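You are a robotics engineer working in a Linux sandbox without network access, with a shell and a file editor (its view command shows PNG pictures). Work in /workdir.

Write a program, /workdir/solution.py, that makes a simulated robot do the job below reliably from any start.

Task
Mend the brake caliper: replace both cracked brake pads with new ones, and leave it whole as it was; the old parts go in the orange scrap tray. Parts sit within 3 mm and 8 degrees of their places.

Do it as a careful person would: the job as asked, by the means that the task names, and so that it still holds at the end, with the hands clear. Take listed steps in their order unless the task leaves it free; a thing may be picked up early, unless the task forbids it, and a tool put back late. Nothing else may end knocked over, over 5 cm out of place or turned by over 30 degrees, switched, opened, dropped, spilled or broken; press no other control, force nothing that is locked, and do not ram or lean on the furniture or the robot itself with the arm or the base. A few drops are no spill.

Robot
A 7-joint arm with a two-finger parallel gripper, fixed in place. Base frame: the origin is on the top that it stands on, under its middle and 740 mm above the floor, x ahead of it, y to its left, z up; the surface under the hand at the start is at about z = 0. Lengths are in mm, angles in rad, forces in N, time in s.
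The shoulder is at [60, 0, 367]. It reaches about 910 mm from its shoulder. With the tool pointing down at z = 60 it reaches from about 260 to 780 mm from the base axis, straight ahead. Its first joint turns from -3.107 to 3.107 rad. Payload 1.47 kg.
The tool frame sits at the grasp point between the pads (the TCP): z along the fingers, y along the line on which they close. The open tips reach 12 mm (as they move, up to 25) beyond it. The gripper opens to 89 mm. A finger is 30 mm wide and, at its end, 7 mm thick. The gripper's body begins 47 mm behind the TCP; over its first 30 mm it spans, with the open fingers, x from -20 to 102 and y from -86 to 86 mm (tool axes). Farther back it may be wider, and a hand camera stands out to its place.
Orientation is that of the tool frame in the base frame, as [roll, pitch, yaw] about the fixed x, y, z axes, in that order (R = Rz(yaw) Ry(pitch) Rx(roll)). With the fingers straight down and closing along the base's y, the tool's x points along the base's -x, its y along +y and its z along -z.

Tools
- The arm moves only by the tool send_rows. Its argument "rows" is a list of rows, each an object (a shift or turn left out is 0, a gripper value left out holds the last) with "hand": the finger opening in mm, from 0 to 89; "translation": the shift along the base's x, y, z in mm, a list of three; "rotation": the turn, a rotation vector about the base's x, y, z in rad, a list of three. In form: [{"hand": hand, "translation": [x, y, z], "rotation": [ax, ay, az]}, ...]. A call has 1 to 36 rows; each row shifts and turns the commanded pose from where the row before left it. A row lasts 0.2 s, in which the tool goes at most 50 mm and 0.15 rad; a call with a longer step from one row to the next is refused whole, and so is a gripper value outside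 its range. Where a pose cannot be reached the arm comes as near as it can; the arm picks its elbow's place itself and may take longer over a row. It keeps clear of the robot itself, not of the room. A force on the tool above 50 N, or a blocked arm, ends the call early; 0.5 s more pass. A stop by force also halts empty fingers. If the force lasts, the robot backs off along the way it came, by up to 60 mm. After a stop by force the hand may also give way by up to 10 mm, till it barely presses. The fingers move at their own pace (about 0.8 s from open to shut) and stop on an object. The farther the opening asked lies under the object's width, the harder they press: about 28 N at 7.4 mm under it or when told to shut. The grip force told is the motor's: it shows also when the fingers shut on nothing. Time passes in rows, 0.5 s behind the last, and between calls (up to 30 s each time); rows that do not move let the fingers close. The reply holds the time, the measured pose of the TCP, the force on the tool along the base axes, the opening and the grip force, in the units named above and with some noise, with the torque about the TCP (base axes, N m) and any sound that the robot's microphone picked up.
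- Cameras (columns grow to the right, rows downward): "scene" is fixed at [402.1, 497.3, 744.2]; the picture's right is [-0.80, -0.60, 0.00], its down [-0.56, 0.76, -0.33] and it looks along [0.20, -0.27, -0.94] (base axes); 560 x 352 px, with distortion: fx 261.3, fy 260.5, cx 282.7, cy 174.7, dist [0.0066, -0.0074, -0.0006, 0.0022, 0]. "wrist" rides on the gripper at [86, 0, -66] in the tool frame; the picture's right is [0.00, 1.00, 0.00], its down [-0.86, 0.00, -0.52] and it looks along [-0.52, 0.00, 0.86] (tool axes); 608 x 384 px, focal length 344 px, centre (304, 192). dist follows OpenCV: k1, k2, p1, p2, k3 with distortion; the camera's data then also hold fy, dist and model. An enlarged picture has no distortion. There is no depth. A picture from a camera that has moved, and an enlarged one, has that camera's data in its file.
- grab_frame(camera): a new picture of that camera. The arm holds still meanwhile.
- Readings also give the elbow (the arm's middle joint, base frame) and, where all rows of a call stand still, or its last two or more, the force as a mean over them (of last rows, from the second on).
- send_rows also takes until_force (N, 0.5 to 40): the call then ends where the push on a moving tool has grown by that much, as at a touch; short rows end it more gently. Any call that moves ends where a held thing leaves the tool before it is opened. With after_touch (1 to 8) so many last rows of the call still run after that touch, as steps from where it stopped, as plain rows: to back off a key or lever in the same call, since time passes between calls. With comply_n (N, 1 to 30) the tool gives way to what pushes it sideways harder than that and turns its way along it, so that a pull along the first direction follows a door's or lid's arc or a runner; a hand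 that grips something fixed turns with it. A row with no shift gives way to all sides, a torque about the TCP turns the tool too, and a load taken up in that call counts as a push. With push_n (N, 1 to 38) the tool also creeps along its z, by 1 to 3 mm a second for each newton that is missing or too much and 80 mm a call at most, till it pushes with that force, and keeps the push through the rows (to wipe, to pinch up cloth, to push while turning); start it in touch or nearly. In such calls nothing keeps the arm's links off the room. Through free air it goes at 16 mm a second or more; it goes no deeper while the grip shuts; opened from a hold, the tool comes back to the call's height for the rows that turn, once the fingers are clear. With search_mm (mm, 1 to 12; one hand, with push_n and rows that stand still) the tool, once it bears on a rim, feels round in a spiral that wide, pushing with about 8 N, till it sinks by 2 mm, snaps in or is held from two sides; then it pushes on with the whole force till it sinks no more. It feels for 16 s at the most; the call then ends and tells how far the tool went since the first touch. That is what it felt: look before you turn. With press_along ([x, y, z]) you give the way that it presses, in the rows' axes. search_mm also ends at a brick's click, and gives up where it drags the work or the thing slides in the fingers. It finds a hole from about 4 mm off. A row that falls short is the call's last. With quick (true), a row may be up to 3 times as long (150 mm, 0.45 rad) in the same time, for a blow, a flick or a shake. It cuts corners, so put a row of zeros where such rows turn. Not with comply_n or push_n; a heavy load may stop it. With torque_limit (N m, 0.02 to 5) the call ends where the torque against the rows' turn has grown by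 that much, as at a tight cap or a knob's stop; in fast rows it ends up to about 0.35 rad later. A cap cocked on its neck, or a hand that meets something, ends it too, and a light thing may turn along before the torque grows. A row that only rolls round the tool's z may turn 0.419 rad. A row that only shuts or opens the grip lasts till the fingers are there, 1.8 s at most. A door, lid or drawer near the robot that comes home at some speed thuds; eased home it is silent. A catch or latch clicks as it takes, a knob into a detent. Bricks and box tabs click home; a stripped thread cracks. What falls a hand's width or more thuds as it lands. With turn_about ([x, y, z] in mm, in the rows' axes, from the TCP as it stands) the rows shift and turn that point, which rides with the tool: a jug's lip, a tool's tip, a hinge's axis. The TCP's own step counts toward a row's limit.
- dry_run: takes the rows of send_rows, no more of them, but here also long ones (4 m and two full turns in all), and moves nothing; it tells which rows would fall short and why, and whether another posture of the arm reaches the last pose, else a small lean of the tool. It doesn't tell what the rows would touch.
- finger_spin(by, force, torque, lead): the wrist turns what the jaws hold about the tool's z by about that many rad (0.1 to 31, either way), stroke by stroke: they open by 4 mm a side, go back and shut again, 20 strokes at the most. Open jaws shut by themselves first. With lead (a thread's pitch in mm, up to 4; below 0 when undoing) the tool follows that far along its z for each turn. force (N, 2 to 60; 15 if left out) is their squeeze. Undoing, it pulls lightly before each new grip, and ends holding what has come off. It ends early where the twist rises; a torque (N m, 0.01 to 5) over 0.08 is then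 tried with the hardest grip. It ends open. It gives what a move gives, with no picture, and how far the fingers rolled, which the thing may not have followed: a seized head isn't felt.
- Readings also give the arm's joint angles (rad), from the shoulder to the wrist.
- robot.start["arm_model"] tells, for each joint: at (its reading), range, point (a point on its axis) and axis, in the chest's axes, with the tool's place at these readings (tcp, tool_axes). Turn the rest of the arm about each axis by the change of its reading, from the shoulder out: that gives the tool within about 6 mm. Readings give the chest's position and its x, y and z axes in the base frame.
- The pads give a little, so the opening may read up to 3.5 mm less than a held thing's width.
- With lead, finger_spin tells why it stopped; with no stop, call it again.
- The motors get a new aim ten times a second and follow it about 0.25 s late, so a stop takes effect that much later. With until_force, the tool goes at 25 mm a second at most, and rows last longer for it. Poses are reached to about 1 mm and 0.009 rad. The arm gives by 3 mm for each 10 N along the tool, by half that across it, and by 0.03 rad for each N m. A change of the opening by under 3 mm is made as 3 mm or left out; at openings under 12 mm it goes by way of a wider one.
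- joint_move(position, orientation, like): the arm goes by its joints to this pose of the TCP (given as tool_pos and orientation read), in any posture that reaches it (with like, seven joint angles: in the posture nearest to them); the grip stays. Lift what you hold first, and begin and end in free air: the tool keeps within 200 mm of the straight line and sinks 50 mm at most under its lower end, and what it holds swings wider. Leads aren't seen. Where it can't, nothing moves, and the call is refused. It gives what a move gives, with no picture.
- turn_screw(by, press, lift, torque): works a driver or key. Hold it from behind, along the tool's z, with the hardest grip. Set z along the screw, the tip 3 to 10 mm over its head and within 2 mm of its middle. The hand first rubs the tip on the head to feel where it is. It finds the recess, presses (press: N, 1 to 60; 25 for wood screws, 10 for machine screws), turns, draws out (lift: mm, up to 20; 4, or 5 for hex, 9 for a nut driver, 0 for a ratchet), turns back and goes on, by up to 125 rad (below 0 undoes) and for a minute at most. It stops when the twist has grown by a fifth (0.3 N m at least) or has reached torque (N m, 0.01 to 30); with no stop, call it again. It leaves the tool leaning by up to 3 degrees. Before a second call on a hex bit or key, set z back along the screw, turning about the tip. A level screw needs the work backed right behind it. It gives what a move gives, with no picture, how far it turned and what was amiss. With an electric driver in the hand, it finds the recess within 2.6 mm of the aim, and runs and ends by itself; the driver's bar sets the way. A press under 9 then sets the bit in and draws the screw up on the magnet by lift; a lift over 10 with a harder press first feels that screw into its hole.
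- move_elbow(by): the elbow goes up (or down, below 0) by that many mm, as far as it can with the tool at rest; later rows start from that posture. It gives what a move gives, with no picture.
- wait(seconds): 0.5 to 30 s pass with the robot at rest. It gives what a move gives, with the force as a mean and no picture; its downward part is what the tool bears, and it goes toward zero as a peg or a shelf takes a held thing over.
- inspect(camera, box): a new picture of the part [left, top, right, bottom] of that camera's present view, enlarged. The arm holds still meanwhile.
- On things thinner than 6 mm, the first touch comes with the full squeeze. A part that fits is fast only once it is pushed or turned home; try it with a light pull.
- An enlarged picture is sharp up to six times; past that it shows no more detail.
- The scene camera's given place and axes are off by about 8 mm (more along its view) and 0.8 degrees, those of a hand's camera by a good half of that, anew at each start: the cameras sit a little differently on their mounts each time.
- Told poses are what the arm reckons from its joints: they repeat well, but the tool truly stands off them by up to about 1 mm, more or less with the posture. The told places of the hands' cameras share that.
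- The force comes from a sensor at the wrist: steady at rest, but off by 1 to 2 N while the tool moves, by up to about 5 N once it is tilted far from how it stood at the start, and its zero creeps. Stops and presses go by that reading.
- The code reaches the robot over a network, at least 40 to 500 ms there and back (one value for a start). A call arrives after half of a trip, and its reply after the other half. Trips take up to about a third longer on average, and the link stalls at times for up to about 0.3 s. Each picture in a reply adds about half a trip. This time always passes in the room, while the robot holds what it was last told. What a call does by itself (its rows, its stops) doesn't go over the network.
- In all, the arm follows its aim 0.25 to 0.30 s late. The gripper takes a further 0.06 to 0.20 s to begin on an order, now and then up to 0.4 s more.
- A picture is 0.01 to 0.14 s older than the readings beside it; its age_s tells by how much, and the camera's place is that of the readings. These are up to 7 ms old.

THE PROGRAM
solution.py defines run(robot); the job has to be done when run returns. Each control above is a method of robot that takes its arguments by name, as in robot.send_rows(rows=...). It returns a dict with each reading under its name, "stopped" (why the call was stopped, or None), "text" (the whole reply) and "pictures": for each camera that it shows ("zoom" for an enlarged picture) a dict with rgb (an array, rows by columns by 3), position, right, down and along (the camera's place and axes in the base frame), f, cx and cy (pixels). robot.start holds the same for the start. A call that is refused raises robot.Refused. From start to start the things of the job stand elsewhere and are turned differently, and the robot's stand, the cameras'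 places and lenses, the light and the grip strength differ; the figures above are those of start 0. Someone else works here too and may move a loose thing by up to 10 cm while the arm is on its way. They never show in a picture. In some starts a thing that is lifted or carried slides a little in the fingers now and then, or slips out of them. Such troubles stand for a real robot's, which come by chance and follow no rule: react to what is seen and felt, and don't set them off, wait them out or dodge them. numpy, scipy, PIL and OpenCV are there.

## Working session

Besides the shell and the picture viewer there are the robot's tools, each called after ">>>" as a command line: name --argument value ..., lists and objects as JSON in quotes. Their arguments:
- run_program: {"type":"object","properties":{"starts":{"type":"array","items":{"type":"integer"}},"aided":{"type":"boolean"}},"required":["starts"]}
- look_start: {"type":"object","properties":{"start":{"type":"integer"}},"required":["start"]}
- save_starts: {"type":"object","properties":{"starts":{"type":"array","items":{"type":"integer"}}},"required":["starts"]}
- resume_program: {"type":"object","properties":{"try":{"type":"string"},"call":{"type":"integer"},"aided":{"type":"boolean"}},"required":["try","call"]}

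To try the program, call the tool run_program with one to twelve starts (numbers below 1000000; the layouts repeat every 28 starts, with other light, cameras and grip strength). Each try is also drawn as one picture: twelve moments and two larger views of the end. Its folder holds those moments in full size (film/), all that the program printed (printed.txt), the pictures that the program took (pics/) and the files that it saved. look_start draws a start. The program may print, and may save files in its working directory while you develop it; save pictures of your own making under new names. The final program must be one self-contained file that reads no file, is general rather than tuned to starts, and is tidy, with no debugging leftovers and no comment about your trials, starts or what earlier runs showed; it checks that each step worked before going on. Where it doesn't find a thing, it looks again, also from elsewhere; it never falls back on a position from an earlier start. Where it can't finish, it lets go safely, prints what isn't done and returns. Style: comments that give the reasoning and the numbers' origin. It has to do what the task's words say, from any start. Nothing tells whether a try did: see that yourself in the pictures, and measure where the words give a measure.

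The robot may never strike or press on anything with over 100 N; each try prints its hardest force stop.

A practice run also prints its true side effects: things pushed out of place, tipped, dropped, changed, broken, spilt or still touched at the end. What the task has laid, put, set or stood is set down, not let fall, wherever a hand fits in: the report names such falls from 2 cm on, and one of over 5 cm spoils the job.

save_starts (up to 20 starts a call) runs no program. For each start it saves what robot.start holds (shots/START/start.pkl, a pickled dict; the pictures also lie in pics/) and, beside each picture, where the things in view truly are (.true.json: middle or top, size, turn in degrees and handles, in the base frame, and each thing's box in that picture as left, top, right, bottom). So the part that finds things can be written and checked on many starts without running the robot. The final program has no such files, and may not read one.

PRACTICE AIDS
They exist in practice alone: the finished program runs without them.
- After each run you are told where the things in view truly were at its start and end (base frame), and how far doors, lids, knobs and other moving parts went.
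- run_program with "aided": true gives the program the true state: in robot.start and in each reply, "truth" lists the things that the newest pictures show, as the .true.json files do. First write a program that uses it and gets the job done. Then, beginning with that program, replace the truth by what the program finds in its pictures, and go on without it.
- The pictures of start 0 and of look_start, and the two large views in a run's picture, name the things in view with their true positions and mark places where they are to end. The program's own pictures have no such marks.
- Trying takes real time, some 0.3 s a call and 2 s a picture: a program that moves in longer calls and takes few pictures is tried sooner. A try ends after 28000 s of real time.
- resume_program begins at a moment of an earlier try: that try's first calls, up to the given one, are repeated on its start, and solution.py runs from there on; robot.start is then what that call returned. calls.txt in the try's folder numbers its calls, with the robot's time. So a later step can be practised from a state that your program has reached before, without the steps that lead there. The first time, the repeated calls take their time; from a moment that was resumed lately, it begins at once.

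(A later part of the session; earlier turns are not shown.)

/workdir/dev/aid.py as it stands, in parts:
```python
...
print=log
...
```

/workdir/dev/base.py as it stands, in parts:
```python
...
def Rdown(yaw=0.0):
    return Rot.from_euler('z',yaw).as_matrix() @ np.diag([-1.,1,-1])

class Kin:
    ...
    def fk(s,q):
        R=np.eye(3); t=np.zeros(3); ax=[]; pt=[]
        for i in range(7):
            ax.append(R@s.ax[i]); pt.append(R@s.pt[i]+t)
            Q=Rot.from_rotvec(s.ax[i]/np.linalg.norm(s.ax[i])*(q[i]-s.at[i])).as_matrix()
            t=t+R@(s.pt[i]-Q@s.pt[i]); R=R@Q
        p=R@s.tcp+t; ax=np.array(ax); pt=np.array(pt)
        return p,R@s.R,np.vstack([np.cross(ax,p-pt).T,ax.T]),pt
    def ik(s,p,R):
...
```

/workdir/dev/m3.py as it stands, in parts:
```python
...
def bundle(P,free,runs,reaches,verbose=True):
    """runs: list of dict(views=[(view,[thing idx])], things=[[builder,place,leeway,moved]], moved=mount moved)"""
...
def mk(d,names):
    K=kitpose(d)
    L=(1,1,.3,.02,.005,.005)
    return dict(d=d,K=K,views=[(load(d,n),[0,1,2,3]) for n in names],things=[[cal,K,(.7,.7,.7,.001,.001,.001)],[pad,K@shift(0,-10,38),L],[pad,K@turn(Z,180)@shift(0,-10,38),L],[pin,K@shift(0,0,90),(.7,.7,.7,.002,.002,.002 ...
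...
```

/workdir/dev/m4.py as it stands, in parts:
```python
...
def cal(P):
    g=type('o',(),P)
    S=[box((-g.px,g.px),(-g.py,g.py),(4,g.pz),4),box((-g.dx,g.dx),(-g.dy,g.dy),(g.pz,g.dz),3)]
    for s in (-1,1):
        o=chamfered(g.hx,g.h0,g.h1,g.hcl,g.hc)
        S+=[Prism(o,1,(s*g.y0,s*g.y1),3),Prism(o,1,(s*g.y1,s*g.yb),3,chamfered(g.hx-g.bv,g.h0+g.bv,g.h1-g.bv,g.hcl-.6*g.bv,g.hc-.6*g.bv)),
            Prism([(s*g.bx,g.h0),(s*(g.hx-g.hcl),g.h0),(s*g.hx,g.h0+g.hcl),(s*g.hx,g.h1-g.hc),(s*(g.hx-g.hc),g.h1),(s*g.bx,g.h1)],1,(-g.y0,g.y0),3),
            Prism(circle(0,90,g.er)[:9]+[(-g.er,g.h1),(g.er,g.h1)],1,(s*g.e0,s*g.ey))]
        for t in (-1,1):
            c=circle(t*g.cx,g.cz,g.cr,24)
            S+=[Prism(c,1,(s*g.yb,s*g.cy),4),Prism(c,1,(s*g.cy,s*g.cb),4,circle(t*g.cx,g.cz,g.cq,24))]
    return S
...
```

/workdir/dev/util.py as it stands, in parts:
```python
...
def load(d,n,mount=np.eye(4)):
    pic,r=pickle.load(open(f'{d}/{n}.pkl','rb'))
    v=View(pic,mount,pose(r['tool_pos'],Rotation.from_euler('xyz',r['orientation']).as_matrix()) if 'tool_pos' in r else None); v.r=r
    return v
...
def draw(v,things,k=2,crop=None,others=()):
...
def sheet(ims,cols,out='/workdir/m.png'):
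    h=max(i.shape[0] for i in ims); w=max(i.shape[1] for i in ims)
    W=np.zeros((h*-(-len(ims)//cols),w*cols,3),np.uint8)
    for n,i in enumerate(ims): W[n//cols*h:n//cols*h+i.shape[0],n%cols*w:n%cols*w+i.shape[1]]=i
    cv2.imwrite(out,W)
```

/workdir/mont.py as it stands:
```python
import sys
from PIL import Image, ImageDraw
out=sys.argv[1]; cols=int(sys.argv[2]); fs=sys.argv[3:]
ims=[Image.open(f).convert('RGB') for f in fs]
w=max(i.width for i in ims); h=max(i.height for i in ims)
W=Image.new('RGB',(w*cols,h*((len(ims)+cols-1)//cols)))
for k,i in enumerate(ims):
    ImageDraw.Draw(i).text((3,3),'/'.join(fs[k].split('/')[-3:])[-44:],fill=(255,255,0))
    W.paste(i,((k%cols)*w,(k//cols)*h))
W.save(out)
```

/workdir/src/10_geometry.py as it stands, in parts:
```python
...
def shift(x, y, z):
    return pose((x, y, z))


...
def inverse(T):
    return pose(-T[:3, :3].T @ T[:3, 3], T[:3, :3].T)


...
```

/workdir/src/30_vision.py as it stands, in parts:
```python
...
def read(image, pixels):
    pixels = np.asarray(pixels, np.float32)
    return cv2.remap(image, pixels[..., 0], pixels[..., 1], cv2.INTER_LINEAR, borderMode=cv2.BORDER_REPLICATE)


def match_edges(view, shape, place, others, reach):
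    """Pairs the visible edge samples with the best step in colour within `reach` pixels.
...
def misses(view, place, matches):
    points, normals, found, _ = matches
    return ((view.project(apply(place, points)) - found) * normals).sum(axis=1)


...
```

View /workdir/m.png

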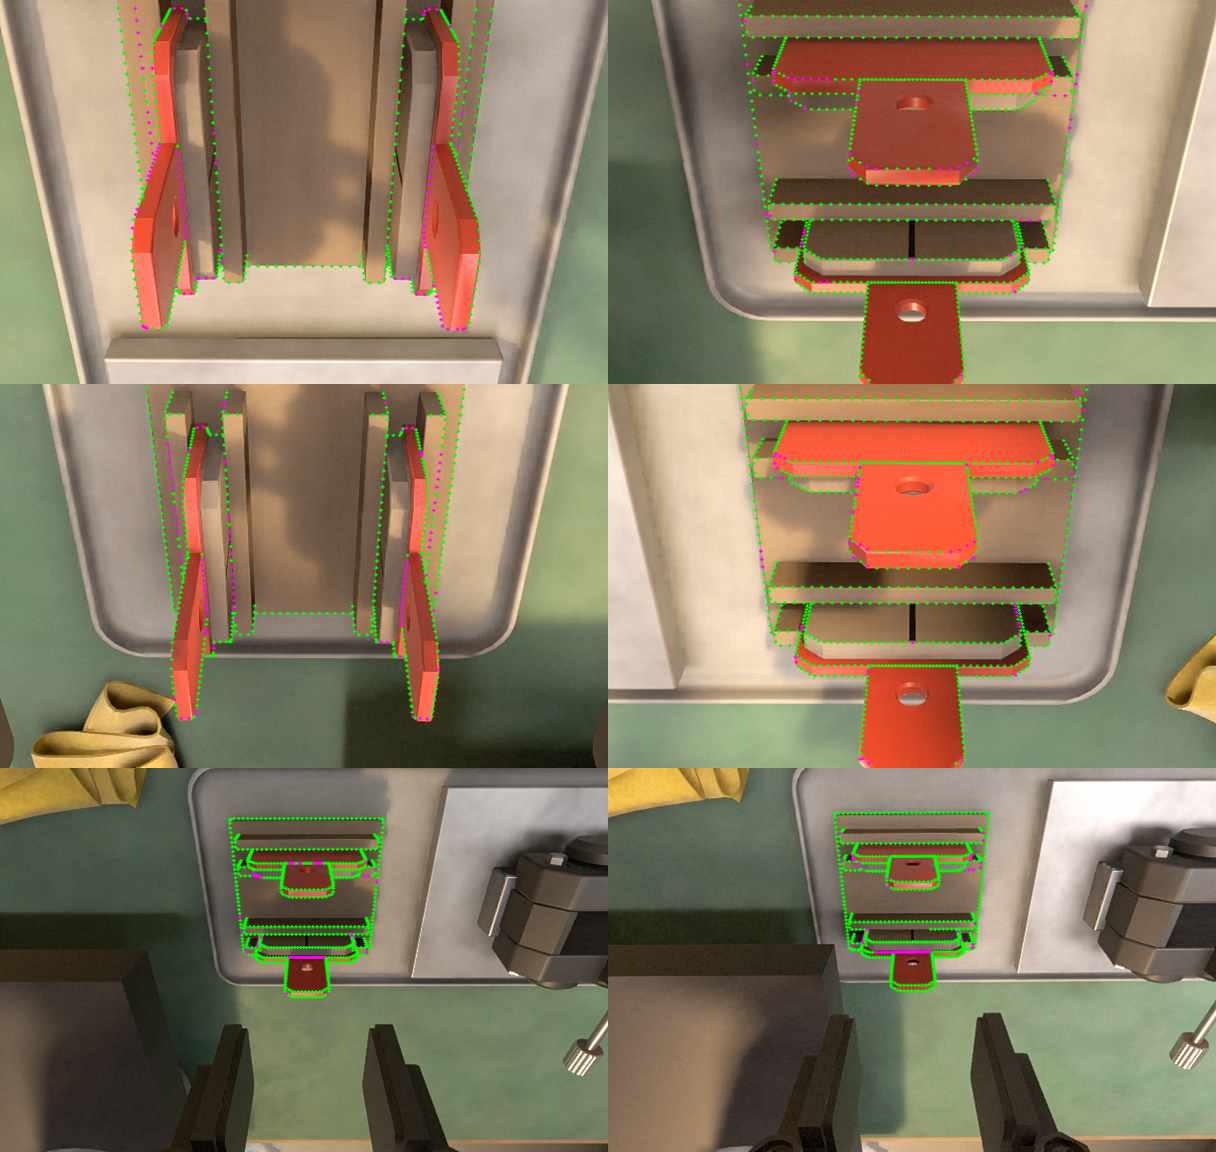

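```bash
cd /workdir && cat > dev/m7.py <<'EOF'
exec(open('/workdir/dev/m4.py').read().split("\nif __name__")[0])
P=pickle.load(open('/workdir/dev/P2.pkl','rb')); M=pickle.load(open('/workdir/dev/mounts.pkl','rb'))
P.update(l0=3.01,px=99.7,py=69.7)
fs=float(sys.argv[1]); runs=[]
for d in list(M)[1:]:
    q=mk(d,('cal0','cal1','cal2','close','survey','calz0','calz1','calz2'))
    q['views']+=[(load(d,n),[0]) for n in('rack-1','pre-1','parked')]
    for v,_ in q['views']: v.mount=M[d]@shift(0,0,-200*(fs-1)); v.focal=v.focal*fs
    runs.append(q)
free=[k for k in P if k not in('l0','dx','dy','dz','th')]
bundle(P,free,runs,(4,3,3,2,2,2,2,2,2,2),0); bundle(P,free,runs,(2,))
print(fs,{k:round(float(v),1) for k,v in P.items()})
print(np.array([np.r_[six(q['views'][0][0].mount),q['moved'][6:9]] for q in runs]).mean(0))
S=cal(P)
for k in range(11):
    e=[];dd=[]
    for q in runs:
        v,idx=q['views'][k]; K=q['things'][0][1]; oth=[(b(P),p) for b,p,_ in q['things'][1:]]
        m=match_edges(v,S,K,oth,2); e+=list(abs(misses(v,K,m))[m[3]].clip(max=1))
        dd.append(six(inverse(K)@fit([v],S,K,(9,9,9,1e-6,1e-6,1e-6),oth,(3,2,2)))[:3])
    print(k,round(np.mean(e),2),np.mean(dd,0),np.std(dd,0),v.focal,v.centre)
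pickle.dump((P,{q['d']:q['views'][0][0].mount for q in runs}),open(f'/workdir/dev/P3_{fs}.pkl','wb'))
EOF
export OMP_NUM_THREADS=1 OPENBLAS_NUM_THREADS=1; (python dev/m7.py 1.0 > /tmp/a.txt & python dev/m7.py 0.99 > /tmp/b.txt; wait); cat /tmp/a.txt /tmp/b.txt; python - <<'EOF'
import pickle
for n in('cal0','calz0'):
    p,r=pickle.load(open(f'/workdir/runs/010_start0/{n}.pkl','rb')); print({k:v for k,v in p.items() if k!='rgb'})
EOF
```

```text
2 0.815
1.0 {'pz': 17.4, 'px': 99.0, 'py': 69.2, 'hx': 55.1, 'h0': 29.7, 'h1': 75.5, 'hc': 13.2, 'hcl': 8.4, 'y0': 13.7, 'y1': 32.8, 'er': 7.9, 'ey': 29.8, 'e0': 13.4, 'cx': 20.0, 'cz': 53.1, 'cr': 17.3, 'cy': 42.1, 'bx': 37.7, 'dx': 52.1, 'dy': 21.9, 'dz': 26.2, 'pw': 34.9, 'ph': 39.8, 'pc': 4.9, 'tw': 12.8, 'tc': 4.5, 'th': 80.0, 'lw': 32.2, 'l0': 3.0, 'l1': 37.2, 'lc': 5.3, 'lt': 7.7, 'bt': 2.1, 'hr': 8.0, 'hl': -30.7, 'sr': 2.0, 'yb': 34.2, 'bv': 2.5, 'cb': 45.9, 'cq': 13.4}
[ 0.51 -0.41  0.53 -0.   -0.12  0.12 -0.02 -0.22  0.36]
0 0.48 [ 1.03 -0.02 -1.16] [0.17 0.04 0.21] [343.8 343.8] [303.5 191.5]
1 0.5 [-0.74 -0.02 -0.79] [0.18 0.04 0.17] [343.8 343.8] [303.5 191.5]
2 0.4 [0.01 0.12 0.04] [0.06 0.11 0.1 ] [343.8 343.8] [303.5 191.5]
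3 0.42 [0.03 0.06 0.1 ] [0.13 0.08 0.15] [343.8 343.8] [303.5 191.5]
4 0.43 [-0.22  0.17 -1.09] [0.32 0.18 0.25] [343.8 343.8] [303.5 191.5]
5 0.5 [ 0.29 -0.02 -0.36] [0.17 0.03 0.19] [583.8 583.8] [303.5 234. ]
6 0.5 [-0.04 -0.06 -0.06] [0.1  0.04 0.13] [583.8 583.8] [306.9 232.3]
7 0.47 [-0.01  0.23  0.37] [0.06 0.1  0.11] [583.8 583.8] [303.5 233.1]
8 0.58 [-0.48  0.52  1.05] [0.31 0.3  0.65] [343.8 343.8] [303.5 191.5]
9 0.39 [-0.01  0.06 -0.01] [0.09 0.11 0.1 ] [343.8 343.8] [303.5 191.5]
10 0.46 [-0.01 -0.1  -0.05] [0.12 0.16 0.15] [343.8 343.8] [303.5 191.5]
2 0.816
0.99 {'pz': 17.7, 'px': 99.1, 'py': 69.4, 'hx': 55.2, 'h0': 29.7, 'h1': 75.5, 'hc': 13.1, 'hcl': 8.6, 'y0': 13.7, 'y1': 32.8, 'er': 7.9, 'ey': 29.8, 'e0': 13.3, 'cx': 20.0, 'cz': 53.0, 'cr': 17.4, 'cy': 42.2, 'bx': 37.8, 'dx': 52.1, 'dy': 21.9, 'dz': 26.2, 'pw': 35.0, 'ph': 39.8, 'pc': 5.0, 'tw': 12.8, 'tc': 4.5, 'th': 80.0, 'lw': 32.2, 'l0': 3.0, 'l1': 37.2, 'lc': 5.4, 'lt': 7.7, 'bt': 2.1, 'hr': 8.0, 'hl': -30.7, 'sr': 2.0, 'yb': 34.3, 'bv': 2.6, 'cb': 46.0, 'cq': 13.5}
[ 0.51 -0.46  2.39 -0.02 -0.12  0.13 -0.01 -0.19  0.41]
0 0.47 [ 0.84 -0.04 -0.91] [0.16 0.04 0.21] [340.36 340.36] [303.5 191.5]
1 0.49 [-0.59 -0.03 -0.58] [0.18 0.04 0.17] [340.36 340.36] [303.5 191.5]
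2 0.42 [-0.    0.31  0.37] [0.06 0.1  0.1 ] [340.36 340.36] [303.5 191.5]
3 0.43 [ 0.02 -0.1  -0.23] [0.13 0.08 0.15] [340.36 340.36] [303.5 191.5]
4 0.44 [-0.21  0.12  0.99] [0.31 0.19 0.27] [340.36 340.36] [303.5 191.5]
5 0.48 [ 0.17 -0.03 -0.19] [0.16 0.03 0.16] [577.96 577.96] [303.5 234. ]
6 0.5 [ 0.03 -0.06  0.09] [0.09 0.04 0.12] [577.96 577.96] [306.9 232.3]
7 0.51 [-0.02  0.41  0.67] [0.06 0.09 0.11] [577.96 577.96] [303.5 233.1]
8 0.58 [-0.15  0.4   0.74] [0.34 0.29 0.68] [340.36 340.36] [303.5 191.5]
9 0.4 [-0.02  0.03 -0.15] [0.09 0.11 0.1 ] [340.36 340.36] [303.5 191.5]
10 0.47 [-0.02 -0.22 -0.4 ] [0.12 0.14 0.16] [340.36 340.36] [303.5 191.5]
{'position': array([293.6, 230.7, 291.7]), 'right': array([ 0.0045,  1.    , -0.0023]), 'down': array([ 0.8563, -0.0028,  0.5165]), 'along': array([ 0.5165, -0.0043, -0.8563]), 'f': 343.8, 'cx': 304.0, 'cy': 192.0, 'age_s': 0.044}
{'position': array([293.6, 230.7, 291.7]), 'right': array([ 0.0045,  1.    , -0.0024]), 'down': array([ 0.8563, -0.0027,  0.5165]), 'along': array([ 0.5165, -0.0043, -0.8563]), 'f': 583.8, 'cx': 304.0, 'cy': 232.8, 'age_s': 0.03}
```

```bash
cd /workdir && sed -i 's/(-g.py,g.py),(4,g.pz),4)/(-g.py,g.py),(P.get("pb",4),g.pz),4)/' dev/m4.py && sed -e "s/P.update(l0=3.01,px=99.7,py=69.7)/P.update(l0=3.01,px=99.7,py=69.7,pb=4.01,pz=15.6,dx=float(sys.argv[2]),dy=24.01,dz=28.01)/" -e "s/'l0','dx','dy','dz','th'/'l0','th'/" -e "s/P3_{fs}/P4_{sys.argv[2]}/" dev/m7.py > dev/m8.py && cat >> dev/m8.py <<'EOF'
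sheet([draw(q['views'][k][0],[(b(P),p) for b,p,_ in q['things']],2,(150,0,454,384)) for q,k in zip(runs,(0,1))],2,'/workdir/m%s.png'%sys.argv[3])
EOF
export OMP_NUM_THREADS=1 OPENBLAS_NUM_THREADS=1; (python dev/m8.py 1.0 60.01 0 > /tmp/a.txt & python dev/m8.py 1.0 56.01 1 > /tmp/b.txt; wait); cut -c1-620 /tmp/a.txt /tmp/b.txt | sed 's/\[343.*//;s/\[583.*//'; python mont.py m.png 3 runs/010_start{0,4,5,6,7,8,9,10,11}/survey.png
```

```text
2 0.814
1.0 {'pz': 17.5, 'px': 99.0, 'py': 69.2, 'hx': 55.1, 'h0': 29.8, 'h1': 75.5, 'hc': 13.2, 'hcl': 8.2, 'y0': 13.7, 'y1': 32.8, 'er': 7.9, 'ey': 29.8, 'e0': 13.3, 'cx': 20.0, 'cz': 53.1, 'cr': 17.3, 'cy': 42.1, 'bx': 37.7, 'dx': 57.3, 'dy': 22.3, 'dz': 26.2, 'pw': 34.9, 'ph': 39.8, 'pc': 4.9, 'tw': 12.8, 'tc': 4.5, 'th': 80.0, 'lw': 32.1, 'l0': 3.0, 'l1': 37.2, 'lc': 5.3, 'lt': 7.7, 'bt': 2.1, 'hr': 8.0, 'hl': -30.7, 'sr': 2.0, 'yb': 34.2, 'bv': 2.5, 'cb': 45.9, 'cq': 13.4, 'pb': 3.2}
[ 0.51 -0.44  0.66 -0.01 -0.12  0.12 -0.02 -0.22  0.37]
0 0.48 [ 1.07 -0.01 -1.19] [0.17 0.03 0.22] 
1 0.5 [-0.8  -0.01 -0.82] [0.21 0.04 0.17] 
2 0.4 [ 0.01  0.07 -0.02] [0.06 0.11 0.1 ] 
3 0.42 [0.03 0.05 0.07] [0.13 0.08 0.14] 
4 0.44 [-0.2   0.15 -0.91] [0.3  0.19 0.29] 
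5 0.48 [ 0.23 -0.01 -0.3 ] [0.17 0.03 0.18] 
6 0.49 [ 0.   -0.04 -0.  ] [0.09 0.04 0.12] 
7 0.47 [-0.01  0.21  0.35] [0.06 0.09 0.11] 
8 0.59 [-0.46  0.48  0.98] [0.4  0.32 0.67] 
9 0.39 [-0.01  0.05 -0.02] [0.09 0.11 0.1 ] 
10 0.46 [-0.01 -0.13 -0.08] [0.12 0.16 0.14] 
2 0.823
1.0 {'pz': 17.6, 'px': 98.9, 'py': 69.1, 'hx': 55.1, 'h0': 29.9, 'h1': 75.5, 'hc': 13.1, 'hcl': 8.0, 'y0': 13.7, 'y1': 32.8, 'er': 7.8, 'ey': 29.8, 'e0': 13.3, 'cx': 20.0, 'cz': 53.1, 'cr': 17.3, 'cy': 42.1, 'bx': 37.7, 'dx': 58.3, 'dy': 22.0, 'dz': 35.2, 'pw': 34.9, 'ph': 39.8, 'pc': 4.9, 'tw': 12.8, 'tc': 4.6, 'th': 80.0, 'lw': 32.1, 'l0': 3.0, 'l1': 37.2, 'lc': 5.3, 'lt': 7.7, 'bt': 2.1, 'hr': 8.0, 'hl': -30.7, 'sr': 2.0, 'yb': 34.2, 'bv': 2.5, 'cb': 45.9, 'cq': 13.4, 'pb': 3.1}
[ 0.51 -0.46  0.69 -0.01 -0.12  0.12 -0.01 -0.23  0.37]
0 0.47 [ 0.9  -0.01 -1.06] [0.16 0.04 0.22] 
1 0.48 [-0.61 -0.01 -0.67] [0.13 0.04 0.15] 
2 0.41 [ 0.    0.07 -0.01] [0.07 0.11 0.1 ] 
3 0.42 [0.02 0.05 0.06] [0.13 0.08 0.13] 
4 0.43 [-0.21  0.14 -0.77] [0.33 0.2  0.26] 
5 0.47 [ 0.21 -0.01 -0.3 ] [0.16 0.03 0.17] 
6 0.48 [ 0.02 -0.04  0.02] [0.08 0.04 0.11] 
7 0.47 [-0.02  0.21  0.35] [0.07 0.09 0.11] 
8 0.57 [-0.47  0.47  0.96] [0.38 0.31 0.66] 
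9 0.39 [-0.01  0.05 -0.03] [0.09 0.1  0.1 ] 
10 0.46 [-0.02 -0.13 -0.08] [0.12 0.16 0.14] 
```

View /workdir/m0.png

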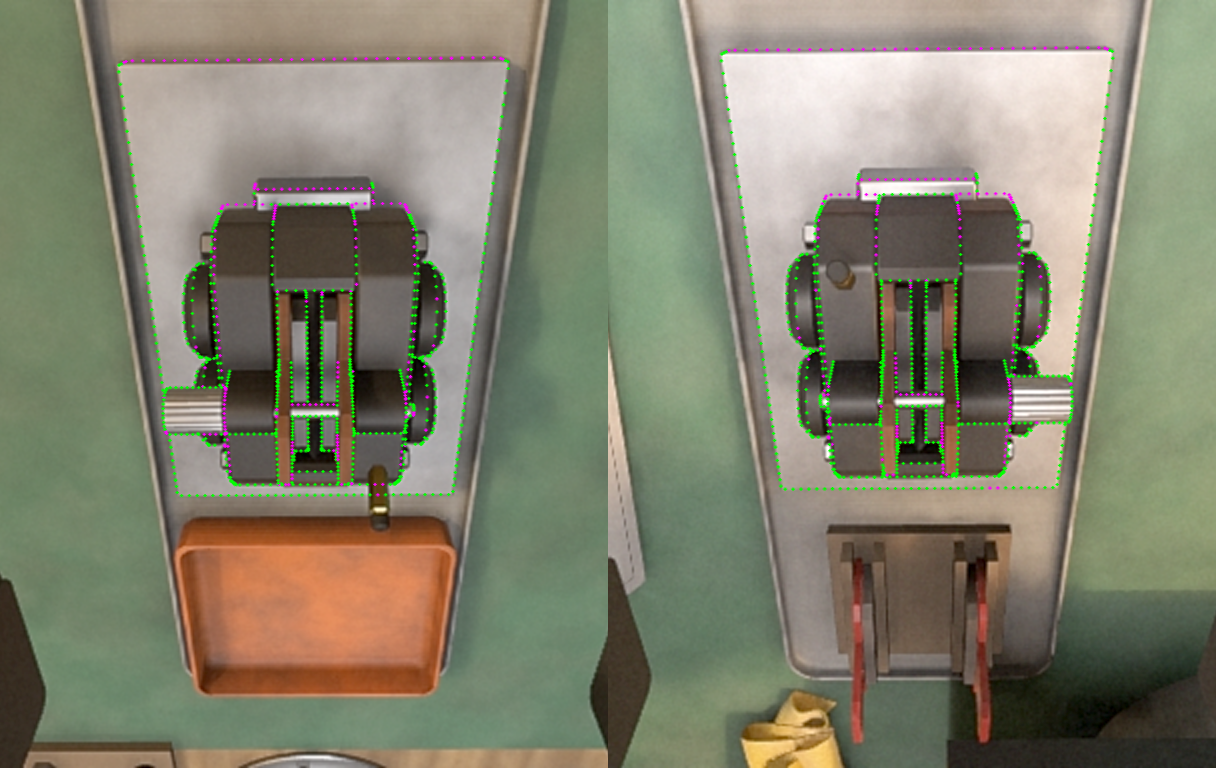

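View /workdir/m.png

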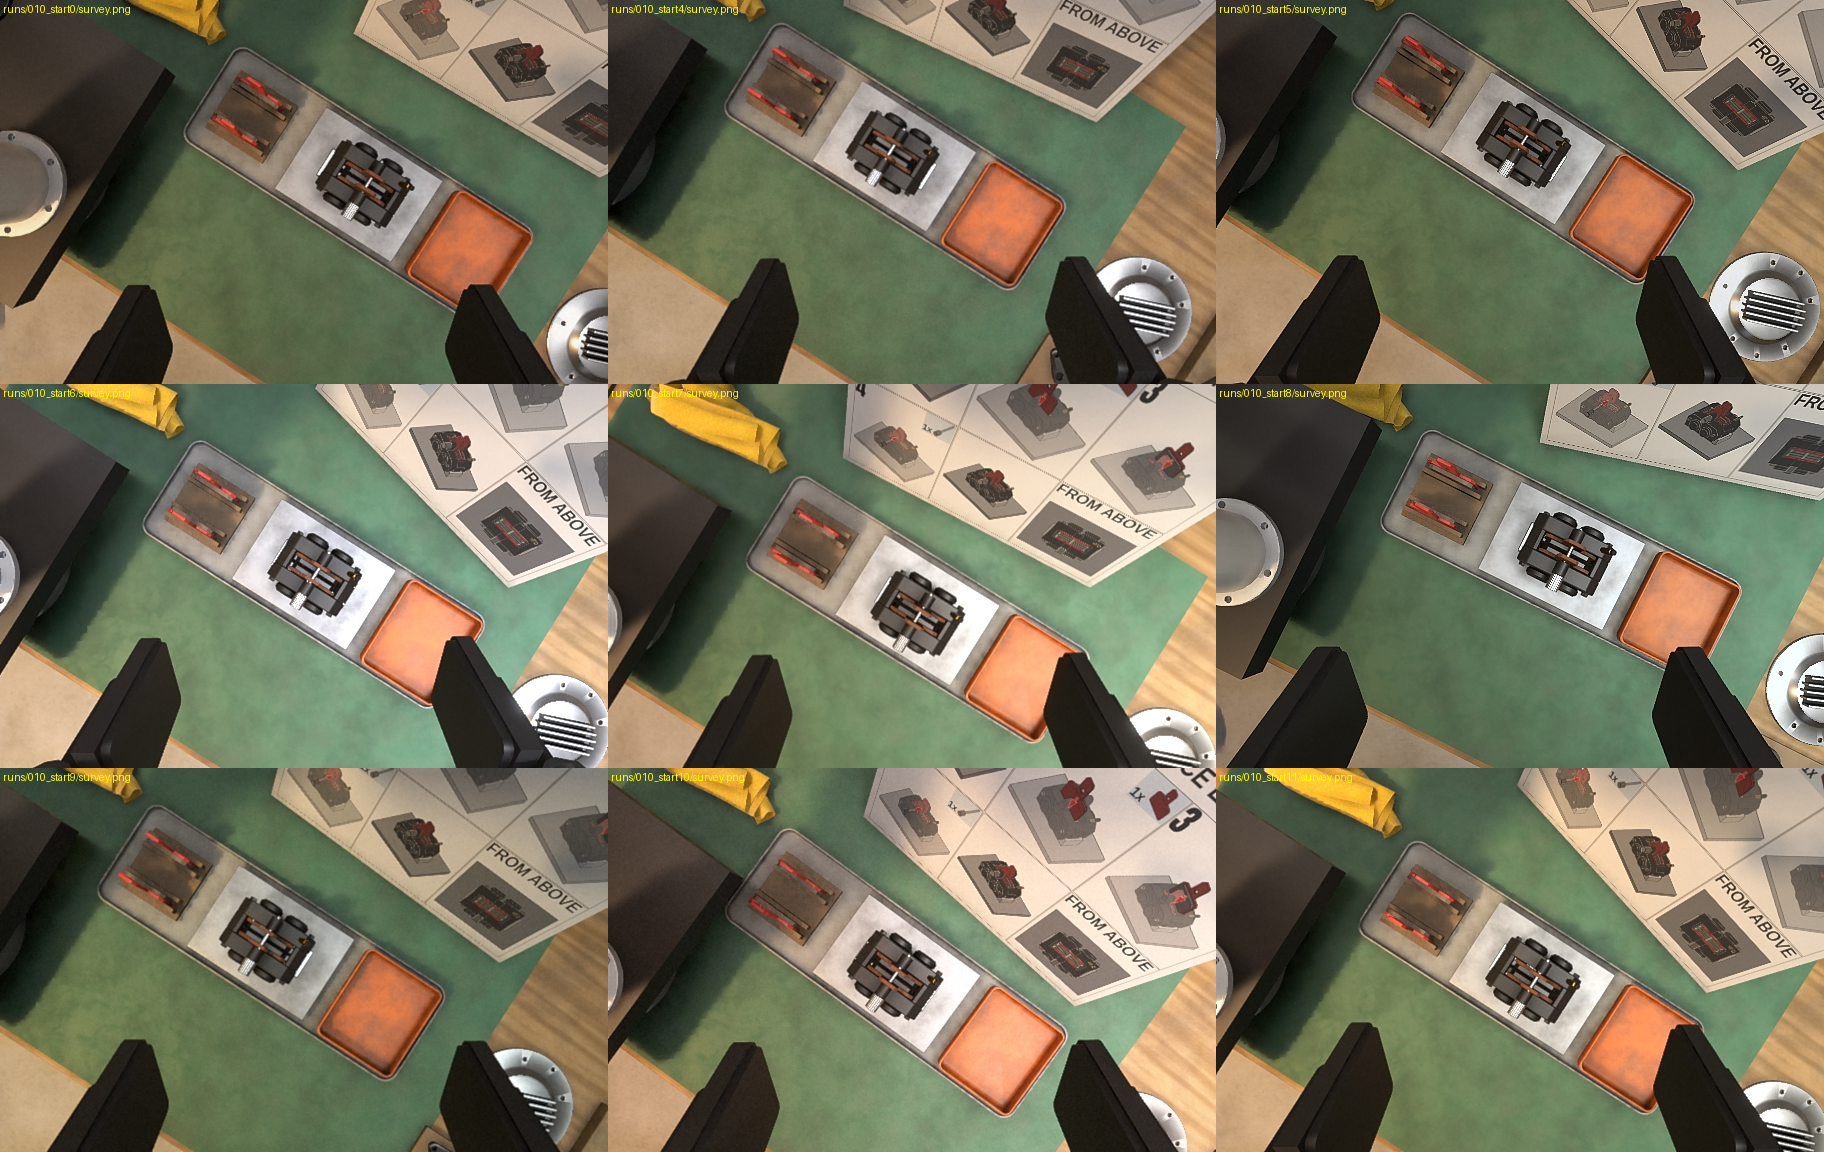

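```bash
cd /workdir && cat > dev/m9.py <<'EOF'
exec(open('/workdir/dev/util.py').read())
for d in sorted(glob.glob('/workdir/runs/010_start*')):
  out=[]
  for k in (0,2):
    a,z=load(d,f'cal{k}'),load(d,f'calz{k}')
    s=z.focal[0]/a.focal[0]
    W=np.array([[s,0,z.centre[0]-s*a.centre[0]],[0,s,z.centre[1]-s*a.centre[1]]],np.float32)
    Wi=cv2.invertAffineTransform(W)
    ga,gz=[cv2.cvtColor(v.rgb,cv2.COLOR_RGB2GRAY).astype(np.float32) for v in (a,z)]
    c,W2=cv2.findTransformECC(cv2.GaussianBlur(gz,(0,0),1.2),ga,Wi.copy(),cv2.MOTION_AFFINE,(3,100,1e-7),None,1)
    out+=[round(c,3),(np.diag(W2)/np.diag(Wi)-1)*100,(W2-Wi)@[*z.centre,1]]
  print(*out)
for s in range(30):
    st=pickle.load(open(f'/workdir/shots/{s}/start.pkl','rb')); p=st['pictures']
    print(s,[(k,p[k]['rgb'].shape[:2],p[k]['f'],p[k].get('model')) for k in p],end=';') if s<8 else 0
EOF
python dev/m9.py
```

```text
0.991 [-0.08 -0.43] [-0.03  0.16] 0.995 [0.01 0.01] [0.06 0.12]
0.991 [-0.13 -0.46] [0.03 0.15] 0.996 [-0.01 -0.06] [0.02 0.08]
0.991 [-0.07 -0.34] [0.   0.19] 0.994 [ 0.02 -0.02] [0.04 0.06]
0.992 [-0.11 -0.48] [0.04 0.22] 0.996 [ 0.03 -0.01] [0.06 0.06]
0.994 [-0.11 -0.4 ] [0.02 0.22] 0.994 [0.03 0.03] [0.09 0.09]
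0.992 [-0.14 -0.42] [0.04 0.15] 0.994 [-0.02 -0.05] [0.07 0.04]
0.99 [-0.08 -0.18] [0.   0.11] 0.995 [ 0.   -0.03] [0.04 0.06]
0.984 [-0.07 -0.28] [0.02 0.2 ] 0.993 [ 0. -0.] [0.04 0.06]
0.99 [-0.1  -0.37] [-0.04  0.1 ] 0.995 [ 0.02 -0.04] [0.05 0.05]
0.99 [-0.13 -0.5 ] [-0.01  0.21] 0.995 [ 0.04 -0.03] [-0.    0.06]
0.985 [-0.05 -0.37] [-0.03  0.12] 0.993 [ 0.03 -0.06] [-0.03  0.07]
0.991 [-0.09 -0.32] [-0.04  0.13] 0.995 [ 0.02 -0.  ] [0.02 0.04]
0 [('scene', (352, 560), 261.3, 'radial'), ('wrist', (384, 608), 343.8, None)];1 [('scene', (352, 560), 278.5, 'radial'), ('wrist', (384, 608), 343.8, None)];2 [('scene', (352, 560), 266.2, 'radial'), ('wrist', (384, 608), 343.8, None)];3 [('scene', (352, 560), 279.0, 'radial'), ('wrist', (384, 608), 343.8, None)];4 [('scene', (352, 560), 281.0, 'radial'), ('wrist', (384, 608), 343.8, None)];5 [('scene', (352, 560), 235.1, 'radial'), ('wrist', (384, 608), 343.8, None)];6 [('scene', (352, 560), 260.6, 'radial'), ('wrist', (384, 608), 343.8, None)];7 [('scene', (352, 560), 251.0, 'radial'), ('wrist', (384, 608), 343.8, None)];
```

```bash
cd /workdir && cat > dev/m9.py <<'EOF'
exec(open('/workdir/dev/util.py').read())
d='/workdir/runs/010_start0'; ims=[]
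for k in (0,2):
    a,z=load(d,f'cal{k}'),load(d,f'calz{k}')
    s=z.focal[0]/a.focal[0]
    W=np.array([[s,0,z.centre[0]-s*a.centre[0]],[0,s,z.centre[1]-s*a.centre[1]]],np.float32)
    w=cv2.warpAffine(a.rgb,W,(608,384),flags=cv2.INTER_CUBIC)
    ims+=[z.rgb[...,::-1],np.clip(128+2*(w.astype(int)-cv2.GaussianBlur(z.rgb,(0,0),1)),0,255).astype(np.uint8)[...,::-1]]
sheet(ims,2)
EOF
python dev/m9.py
```

```text
(no output)
```

View /workdir/m.png

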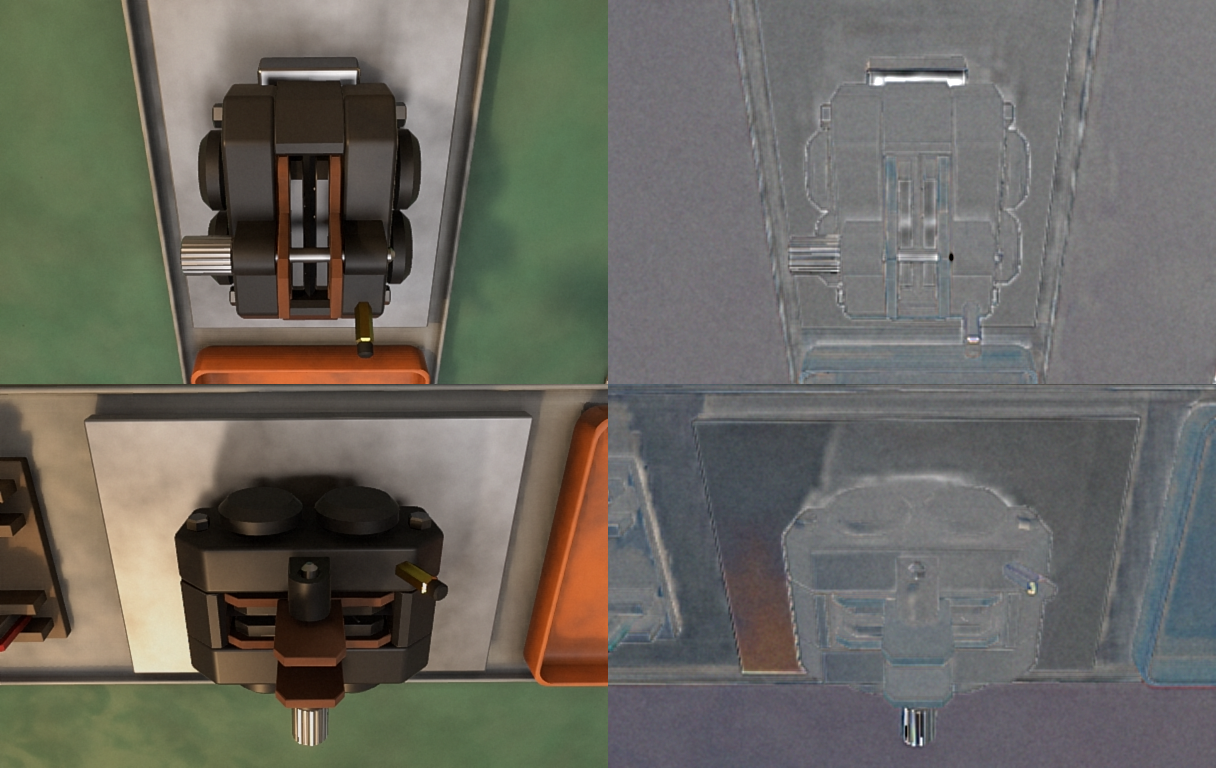

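```bash
cd /workdir && sed -i -e "s/P.update(l0=3.01,.*/P.update(l0=3.01,pb=4.01,dx=58.01,dy=22.01,dz=36.01,**eval('dict(%s)'%sys.argv[2]))/" -e "s/P4_{sys.argv\[2\]}/P4_{sys.argv[3]}/" dev/m8.py
export OMP_NUM_THREADS=1 OPENBLAS_NUM_THREADS=1; (python dev/m8.py 1.0 px=97.6,py=68.1,pz=20.01 0 > /tmp/a.txt & python dev/m8.py 1.0 px=98.3,py=68.7,pz=19.01 1 > /tmp/b.txt; wait); cut -c1-620 /tmp/a.txt /tmp/b.txt | sed 's/\[343.*//;s/\[583.*//'; grep -h "caliper" runs/010_start0/log.txt | head -3; python - <<'EOF'
import json,glob
for t in json.load(open(glob.glob('/workdir/shots/1/pics/*scene.true.json')[0])): print(t)
EOF
```

```text
2 0.835
1.0 {'pz': 17.4, 'px': 99.1, 'py': 69.2, 'hx': 55.1, 'h0': 29.6, 'h1': 75.5, 'hc': 13.2, 'hcl': 8.5, 'y0': 13.7, 'y1': 32.8, 'er': 7.9, 'ey': 29.8, 'e0': 13.4, 'cx': 20.0, 'cz': 53.1, 'cr': 17.3, 'cy': 42.1, 'bx': 37.7, 'dx': 59.2, 'dy': 21.6, 'dz': 37.6, 'pw': 34.9, 'ph': 39.9, 'pc': 4.9, 'tw': 12.8, 'tc': 4.5, 'th': 80.0, 'lw': 32.2, 'l0': 3.0, 'l1': 37.2, 'lc': 5.3, 'lt': 7.7, 'bt': 2.1, 'hr': 8.0, 'hl': -30.7, 'sr': 2.0, 'yb': 34.2, 'bv': 2.5, 'cb': 46.0, 'cq': 13.4, 'pb': 17.1}
[ 0.52 -0.4   0.52 -0.   -0.12  0.13  0.01 -0.25  0.39]
0 0.41 [ 0.16 -0.02 -0.22] [0.12 0.04 0.17] 
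1 0.44 [ 0.12 -0.06  0.17] [0.11 0.06 0.15] 
2 0.4 [-0.   -0.02 -0.17] [0.07 0.1  0.09] 
3 0.43 [0.02 0.05 0.06] [0.13 0.09 0.13] 
4 0.44 [-0.24  0.21 -1.17] [0.33 0.21 0.25] 
5 0.46 [ 0.14  0.01 -0.19] [0.15 0.03 0.18] 
6 0.48 [ 0.06 -0.03  0.1 ] [0.07 0.06 0.12] 
7 0.45 [-0.02 -0.02  0.03] [0.06 0.09 0.12] 
8 0.53 [-0.35  0.22  0.67] [0.15 0.25 0.38] 
9 0.4 [-0.01  0.05 -0.08] [0.1 0.1 0.1] 
10 0.46 [-0.01 -0.11 -0.11] [0.12 0.16 0.15] 
2 0.822
1.0 {'pz': 17.7, 'px': 98.9, 'py': 69.1, 'hx': 55.1, 'h0': 29.9, 'h1': 75.5, 'hc': 13.2, 'hcl': 8.1, 'y0': 13.7, 'y1': 32.8, 'er': 7.9, 'ey': 29.8, 'e0': 13.4, 'cx': 20.0, 'cz': 53.1, 'cr': 17.3, 'cy': 42.1, 'bx': 37.7, 'dx': 58.3, 'dy': 21.9, 'dz': 35.2, 'pw': 34.9, 'ph': 39.8, 'pc': 4.9, 'tw': 12.8, 'tc': 4.6, 'th': 80.0, 'lw': 32.1, 'l0': 3.0, 'l1': 37.2, 'lc': 5.3, 'lt': 7.7, 'bt': 2.1, 'hr': 8.0, 'hl': -30.7, 'sr': 2.0, 'yb': 34.2, 'bv': 2.5, 'cb': 45.9, 'cq': 13.4, 'pb': 3.0}
[ 0.51 -0.47  0.69 -0.01 -0.12  0.12 -0.01 -0.22  0.37]
0 0.47 [ 0.86 -0.01 -1.03] [0.16 0.04 0.22] 
1 0.48 [-0.59 -0.01 -0.65] [0.12 0.04 0.14] 
2 0.41 [0.   0.09 0.02] [0.07 0.11 0.1 ] 
3 0.42 [0.02 0.05 0.07] [0.13 0.08 0.13] 
4 0.43 [-0.2   0.13 -0.63] [0.34 0.2  0.26] 
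5 0.47 [ 0.21 -0.01 -0.3 ] [0.15 0.03 0.17] 
6 0.48 [ 0.03 -0.04  0.03] [0.08 0.04 0.11] 
7 0.47 [-0.02  0.23  0.38] [0.07 0.09 0.11] 
8 0.58 [-0.48  0.47  0.95] [0.46 0.33 0.72] 
9 0.39 [-0.01  0.05 -0.02] [0.09 0.1  0.1 ] 
10 0.46 [-0.02 -0.12 -0.08] [0.12 0.16 0.14] 
TRUE brake caliper (0, 0, 51) 0 0
time_s
things
```

```bash
cd /workdir && cat > /tmp/k.py <<'EOF'
exec(open('/workdir/dev/base.py').read())
st=pickle.load(open('/workdir/shots/23/start.pkl','rb')); k=Kin(st)
print(k.rng.T); print(k.fk(np.array([0,0,0,np.pi/2,0,np.pi/2,0]))[3], k.fk(np.array([0,0,0,np.pi/2,0,np.pi/2,0]))[0])
for r in (150,165,178,190,220):
    print(r,[ (z,k.ik(np.array([60+r,0,z]),Rdown(-2.3))[[1,3,5]].round(2).tolist()) for z in(30,84,130,160,205,260,330,400)])
print([np.round(pickle.load(open(f'/workdir/shots/{s}/start.pkl','rb'))['pictures']['scene']['position']).astype(int).tolist() for s in range(30)])
print([np.round(pickle.load(open(f'/workdir/shots/{s}/start.pkl','rb'))['tool_pos']).astype(int).tolist() for s in range(30)])
print(st.keys())
EOF
python /tmp/k.py; grep -v TRUE runs/009_start23/log.txt | grep -A1 -e "-185" | cut -c1-170 | head -30; cat runs/010_start14/printed.txt | tail -5
```

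```text
[[-3.05 -2.02 -3.05 -0.05 -3.05 -1.66 -3.05]
 [ 3.05  2.06  3.05  3.16  3.05  3.11  3.05]]
[[ 60.1   -0.2  367.  ]
 [ 60.1   -0.2  367.  ]
 [ 60.1   -0.23 660.  ]
 [112.61  -0.19 660.06]
 [455.17  -0.26 737.55]
 [455.17  -0.26 737.55]
 [531.18  -0.25 640.54]] [531.22  -0.26 490.74]
150 [(30, [0.4, 3.22, -0.48]), (84, [-0.33, 3.35, 0.12]), (130, [-1.03, 3.38, 0.79]), (160, [-1.26, 3.34, 1.06]), (205, [-1.37, 3.23, 1.27]), (260, [-1.37, 3.08, 1.43]), (330, [-1.3, 2.86, 1.58]), (400, [-1.2, 2.63, 1.71])]
165 [(30, [0.37, 3.18, -0.41]), (84, [-0.25, 3.29, 0.1]), (130, [-0.81, 3.32, 0.64]), (160, [-1.05, 3.29, 0.9]), (205, [-1.21, 3.2, 1.15]), (260, [-1.26, 3.05, 1.35]), (330, [-1.22, 2.84, 1.52]), (400, [-1.14, 2.62, 1.67])]
178 [(30, [0.35, 3.15, -0.36]), (84, [-0.2, 3.25, 0.09]), (130, [-0.68, 3.27, 0.55]), (160, [-0.91, 3.25, 0.8]), (205, [-1.09, 3.16, 1.07]), (260, [-1.16, 3.03, 1.28]), (330, [-1.15, 2.82, 1.47]), (400, [-1.09, 2.6, 1.63])]
190 [(30, [0.33, 3.12, -0.31]), (84, [-0.16, 3.21, 0.09]), (130, [-0.59, 3.23, 0.5]), (160, [-0.8, 3.21, 0.73]), (205, [-0.99, 3.13, 1.0]), (260, [-1.09, 3.0, 1.22]), (330, [-1.09, 2.81, 1.43]), (400, [-1.04, 2.59, 1.6])]
220 [(30, [0.32, 3.04, -0.22]), (84, [-0.08, 3.11, 0.11]), (130, [-0.41, 3.12, 0.43]), (160, [-0.59, 3.11, 0.62]), (205, [-0.78, 3.05, 0.87]), (260, [-0.9, 2.93, 1.11]), (330, [-0.95, 2.75, 1.34]), (400, [-0.92, 2.54, 1.52])]
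[[402, 497, 744], [402, -491, 750], [222, -493, 747], [398, 495, 585], [222, 494, 586], [394, -493, 589], [226, 497, 586], [224, 494, 587], [404, -641, 750], [396, -492, 748], [227, -495, 588], [395, -494, 587], [398, 494, 586], [398, 495, 745], [398, -641, 750], [217, -642, 588], [405, -494, 747], [228, 492, 583], [51, -640, 752], [221, -490, 750], [398, 495, 585], [404, 497, 745], [399, 494, 746], [218, -645, 745], [397, 493, 587], [57, -644, 750], [405, -492, 749], [396, -494, 587], [400, 492, 587], [398, -492, 748]]
[[463, 10, 296], [267, 283, 314], [336, 361, 307], [224, 283, 273], [307, 265, 303], [431, -41, 348], [423, 326, 323], [384, 126, 322], [381, 374, 367], [300, 341, 284], [461, 45, 304], [501, -26, 349], [462, -20, 281], [133, 365, 334], [448, 117, 299], [441, -142, 362], [314, 377, 274], [343, 114, 279], [418, 333, 317], [418, 200, 348], [208, 305, 332], [372, 157, 346], [146, 329, 329], [353, -290, 369], [252, 284, 330], [261, 389, 314], [416, 201, 370], [456, 278, 278], [454, -88, 347], [318, 238, 300]]
dict_keys(['stopped', 'text', 'clock', 'tool_pos', 'orientation', 'force', 'wrist_torque', 'opening', 'gripper_force', 'joint angles', 'elbow', 'chest position', 'chest axes', 'pictures', 'arm_model'])
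t 89.5 [-185. -35. 200.] [-185.3 -34.8 200.1] F [ 0.3 -0.1 0.2] T [0.01 0.05 0. ] op 37.6 0.0
q [ 0.24 -1.07 0. 3.17 0. 1.04 -0.54] [0.499, -1.112, -0.384, 3.161, -0.387, 1.091, -0.276]
t 91.8 [-185. -35. 125.] [-185.2 -35.3 124.6] F [ 0.5 -0.4 0.2] T [0.04 0.08 0. ] op 40.3 0.1
t 94.3 [-185. -35. 84.] [-184.4 -35.9 83.7] F [ 0.7 -0.3 0. ] T [0.02 0.12 0.01] op 40.3 0.0
t 96.1 [-185. -35. 84.] [-185. -35.8 84. ] F [0.2 0.1 0.1] T [0.03 0.1 0.01] op 25.9 23.0
t 97.7 [-185. -35. 114.] [-185.1 -35.4 114.6] F [ 0.4 0.1 -1.5] T [-0.04 0.06 0. ] op 25.9 22.4
t 99.5 [-185. -35. 205.] [-185.5 -35.7 205.8] F [ 0.2 -0.5 -0.7] T [-0. 0.11 0. ] op 25.9 23.3
t102.0 [ -0. -14. 205.] [ 0.2 -14.2 205.1] F [ 0.4 0. -1.4] T [-0.02 0.08 0. ] op 25.9 22.5
--
t116.4 [-185. 35. 200.] [-185.4 34.5 200.5] F [0.9 0.1 0. ] T [-0.01 0.14 0. ] op 37.6 0.0
q [ 0.39 -0.64 0. 2.99 0. 0.79 -0.39] [0.391, -0.644, 0.003, 2.995, -0.002, 0.789, -0.393]
t118.0 [-185. 35. 125.] [-184.9 34.7 125.1] F [ 0.7 -0.3 -0.4] T [ 0.03 0.11 -0.01] op 40.3 0.0
t120.5 [-185. 35. 84.] [-184.9 34.9 83.9] F [ 0.6 -0.1 -0.3] T [0.01 0.08 0. ] op 40.3 0.2
t122.3 [-185. 35. 84.] [-185. 34.8 84. ] F [ 0.6 0.1 -0.2] T [-0.04 0.03 -0.01] op 25.9 22.8
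t123.9 [-185. 35. 114.] [-185. 34.6 114. ] F [ 0.6 -0.1 -1.7] T [0.02 0.09 0. ] op 25.9 23.0
t125.7 [-185. 35. 205.] [-185. 34.4 205.1] F [ 0.4 -0.4 -1. ] T [-0.02 0.04 0. ] op 25.9 22.8
t128.1 [ 0. 14. 205.] [ -0.7 14.6 204.6] F [ 0.6 0.2 -1.8] T [-0.04 0.11 0. ] op 25.9 22.5
```

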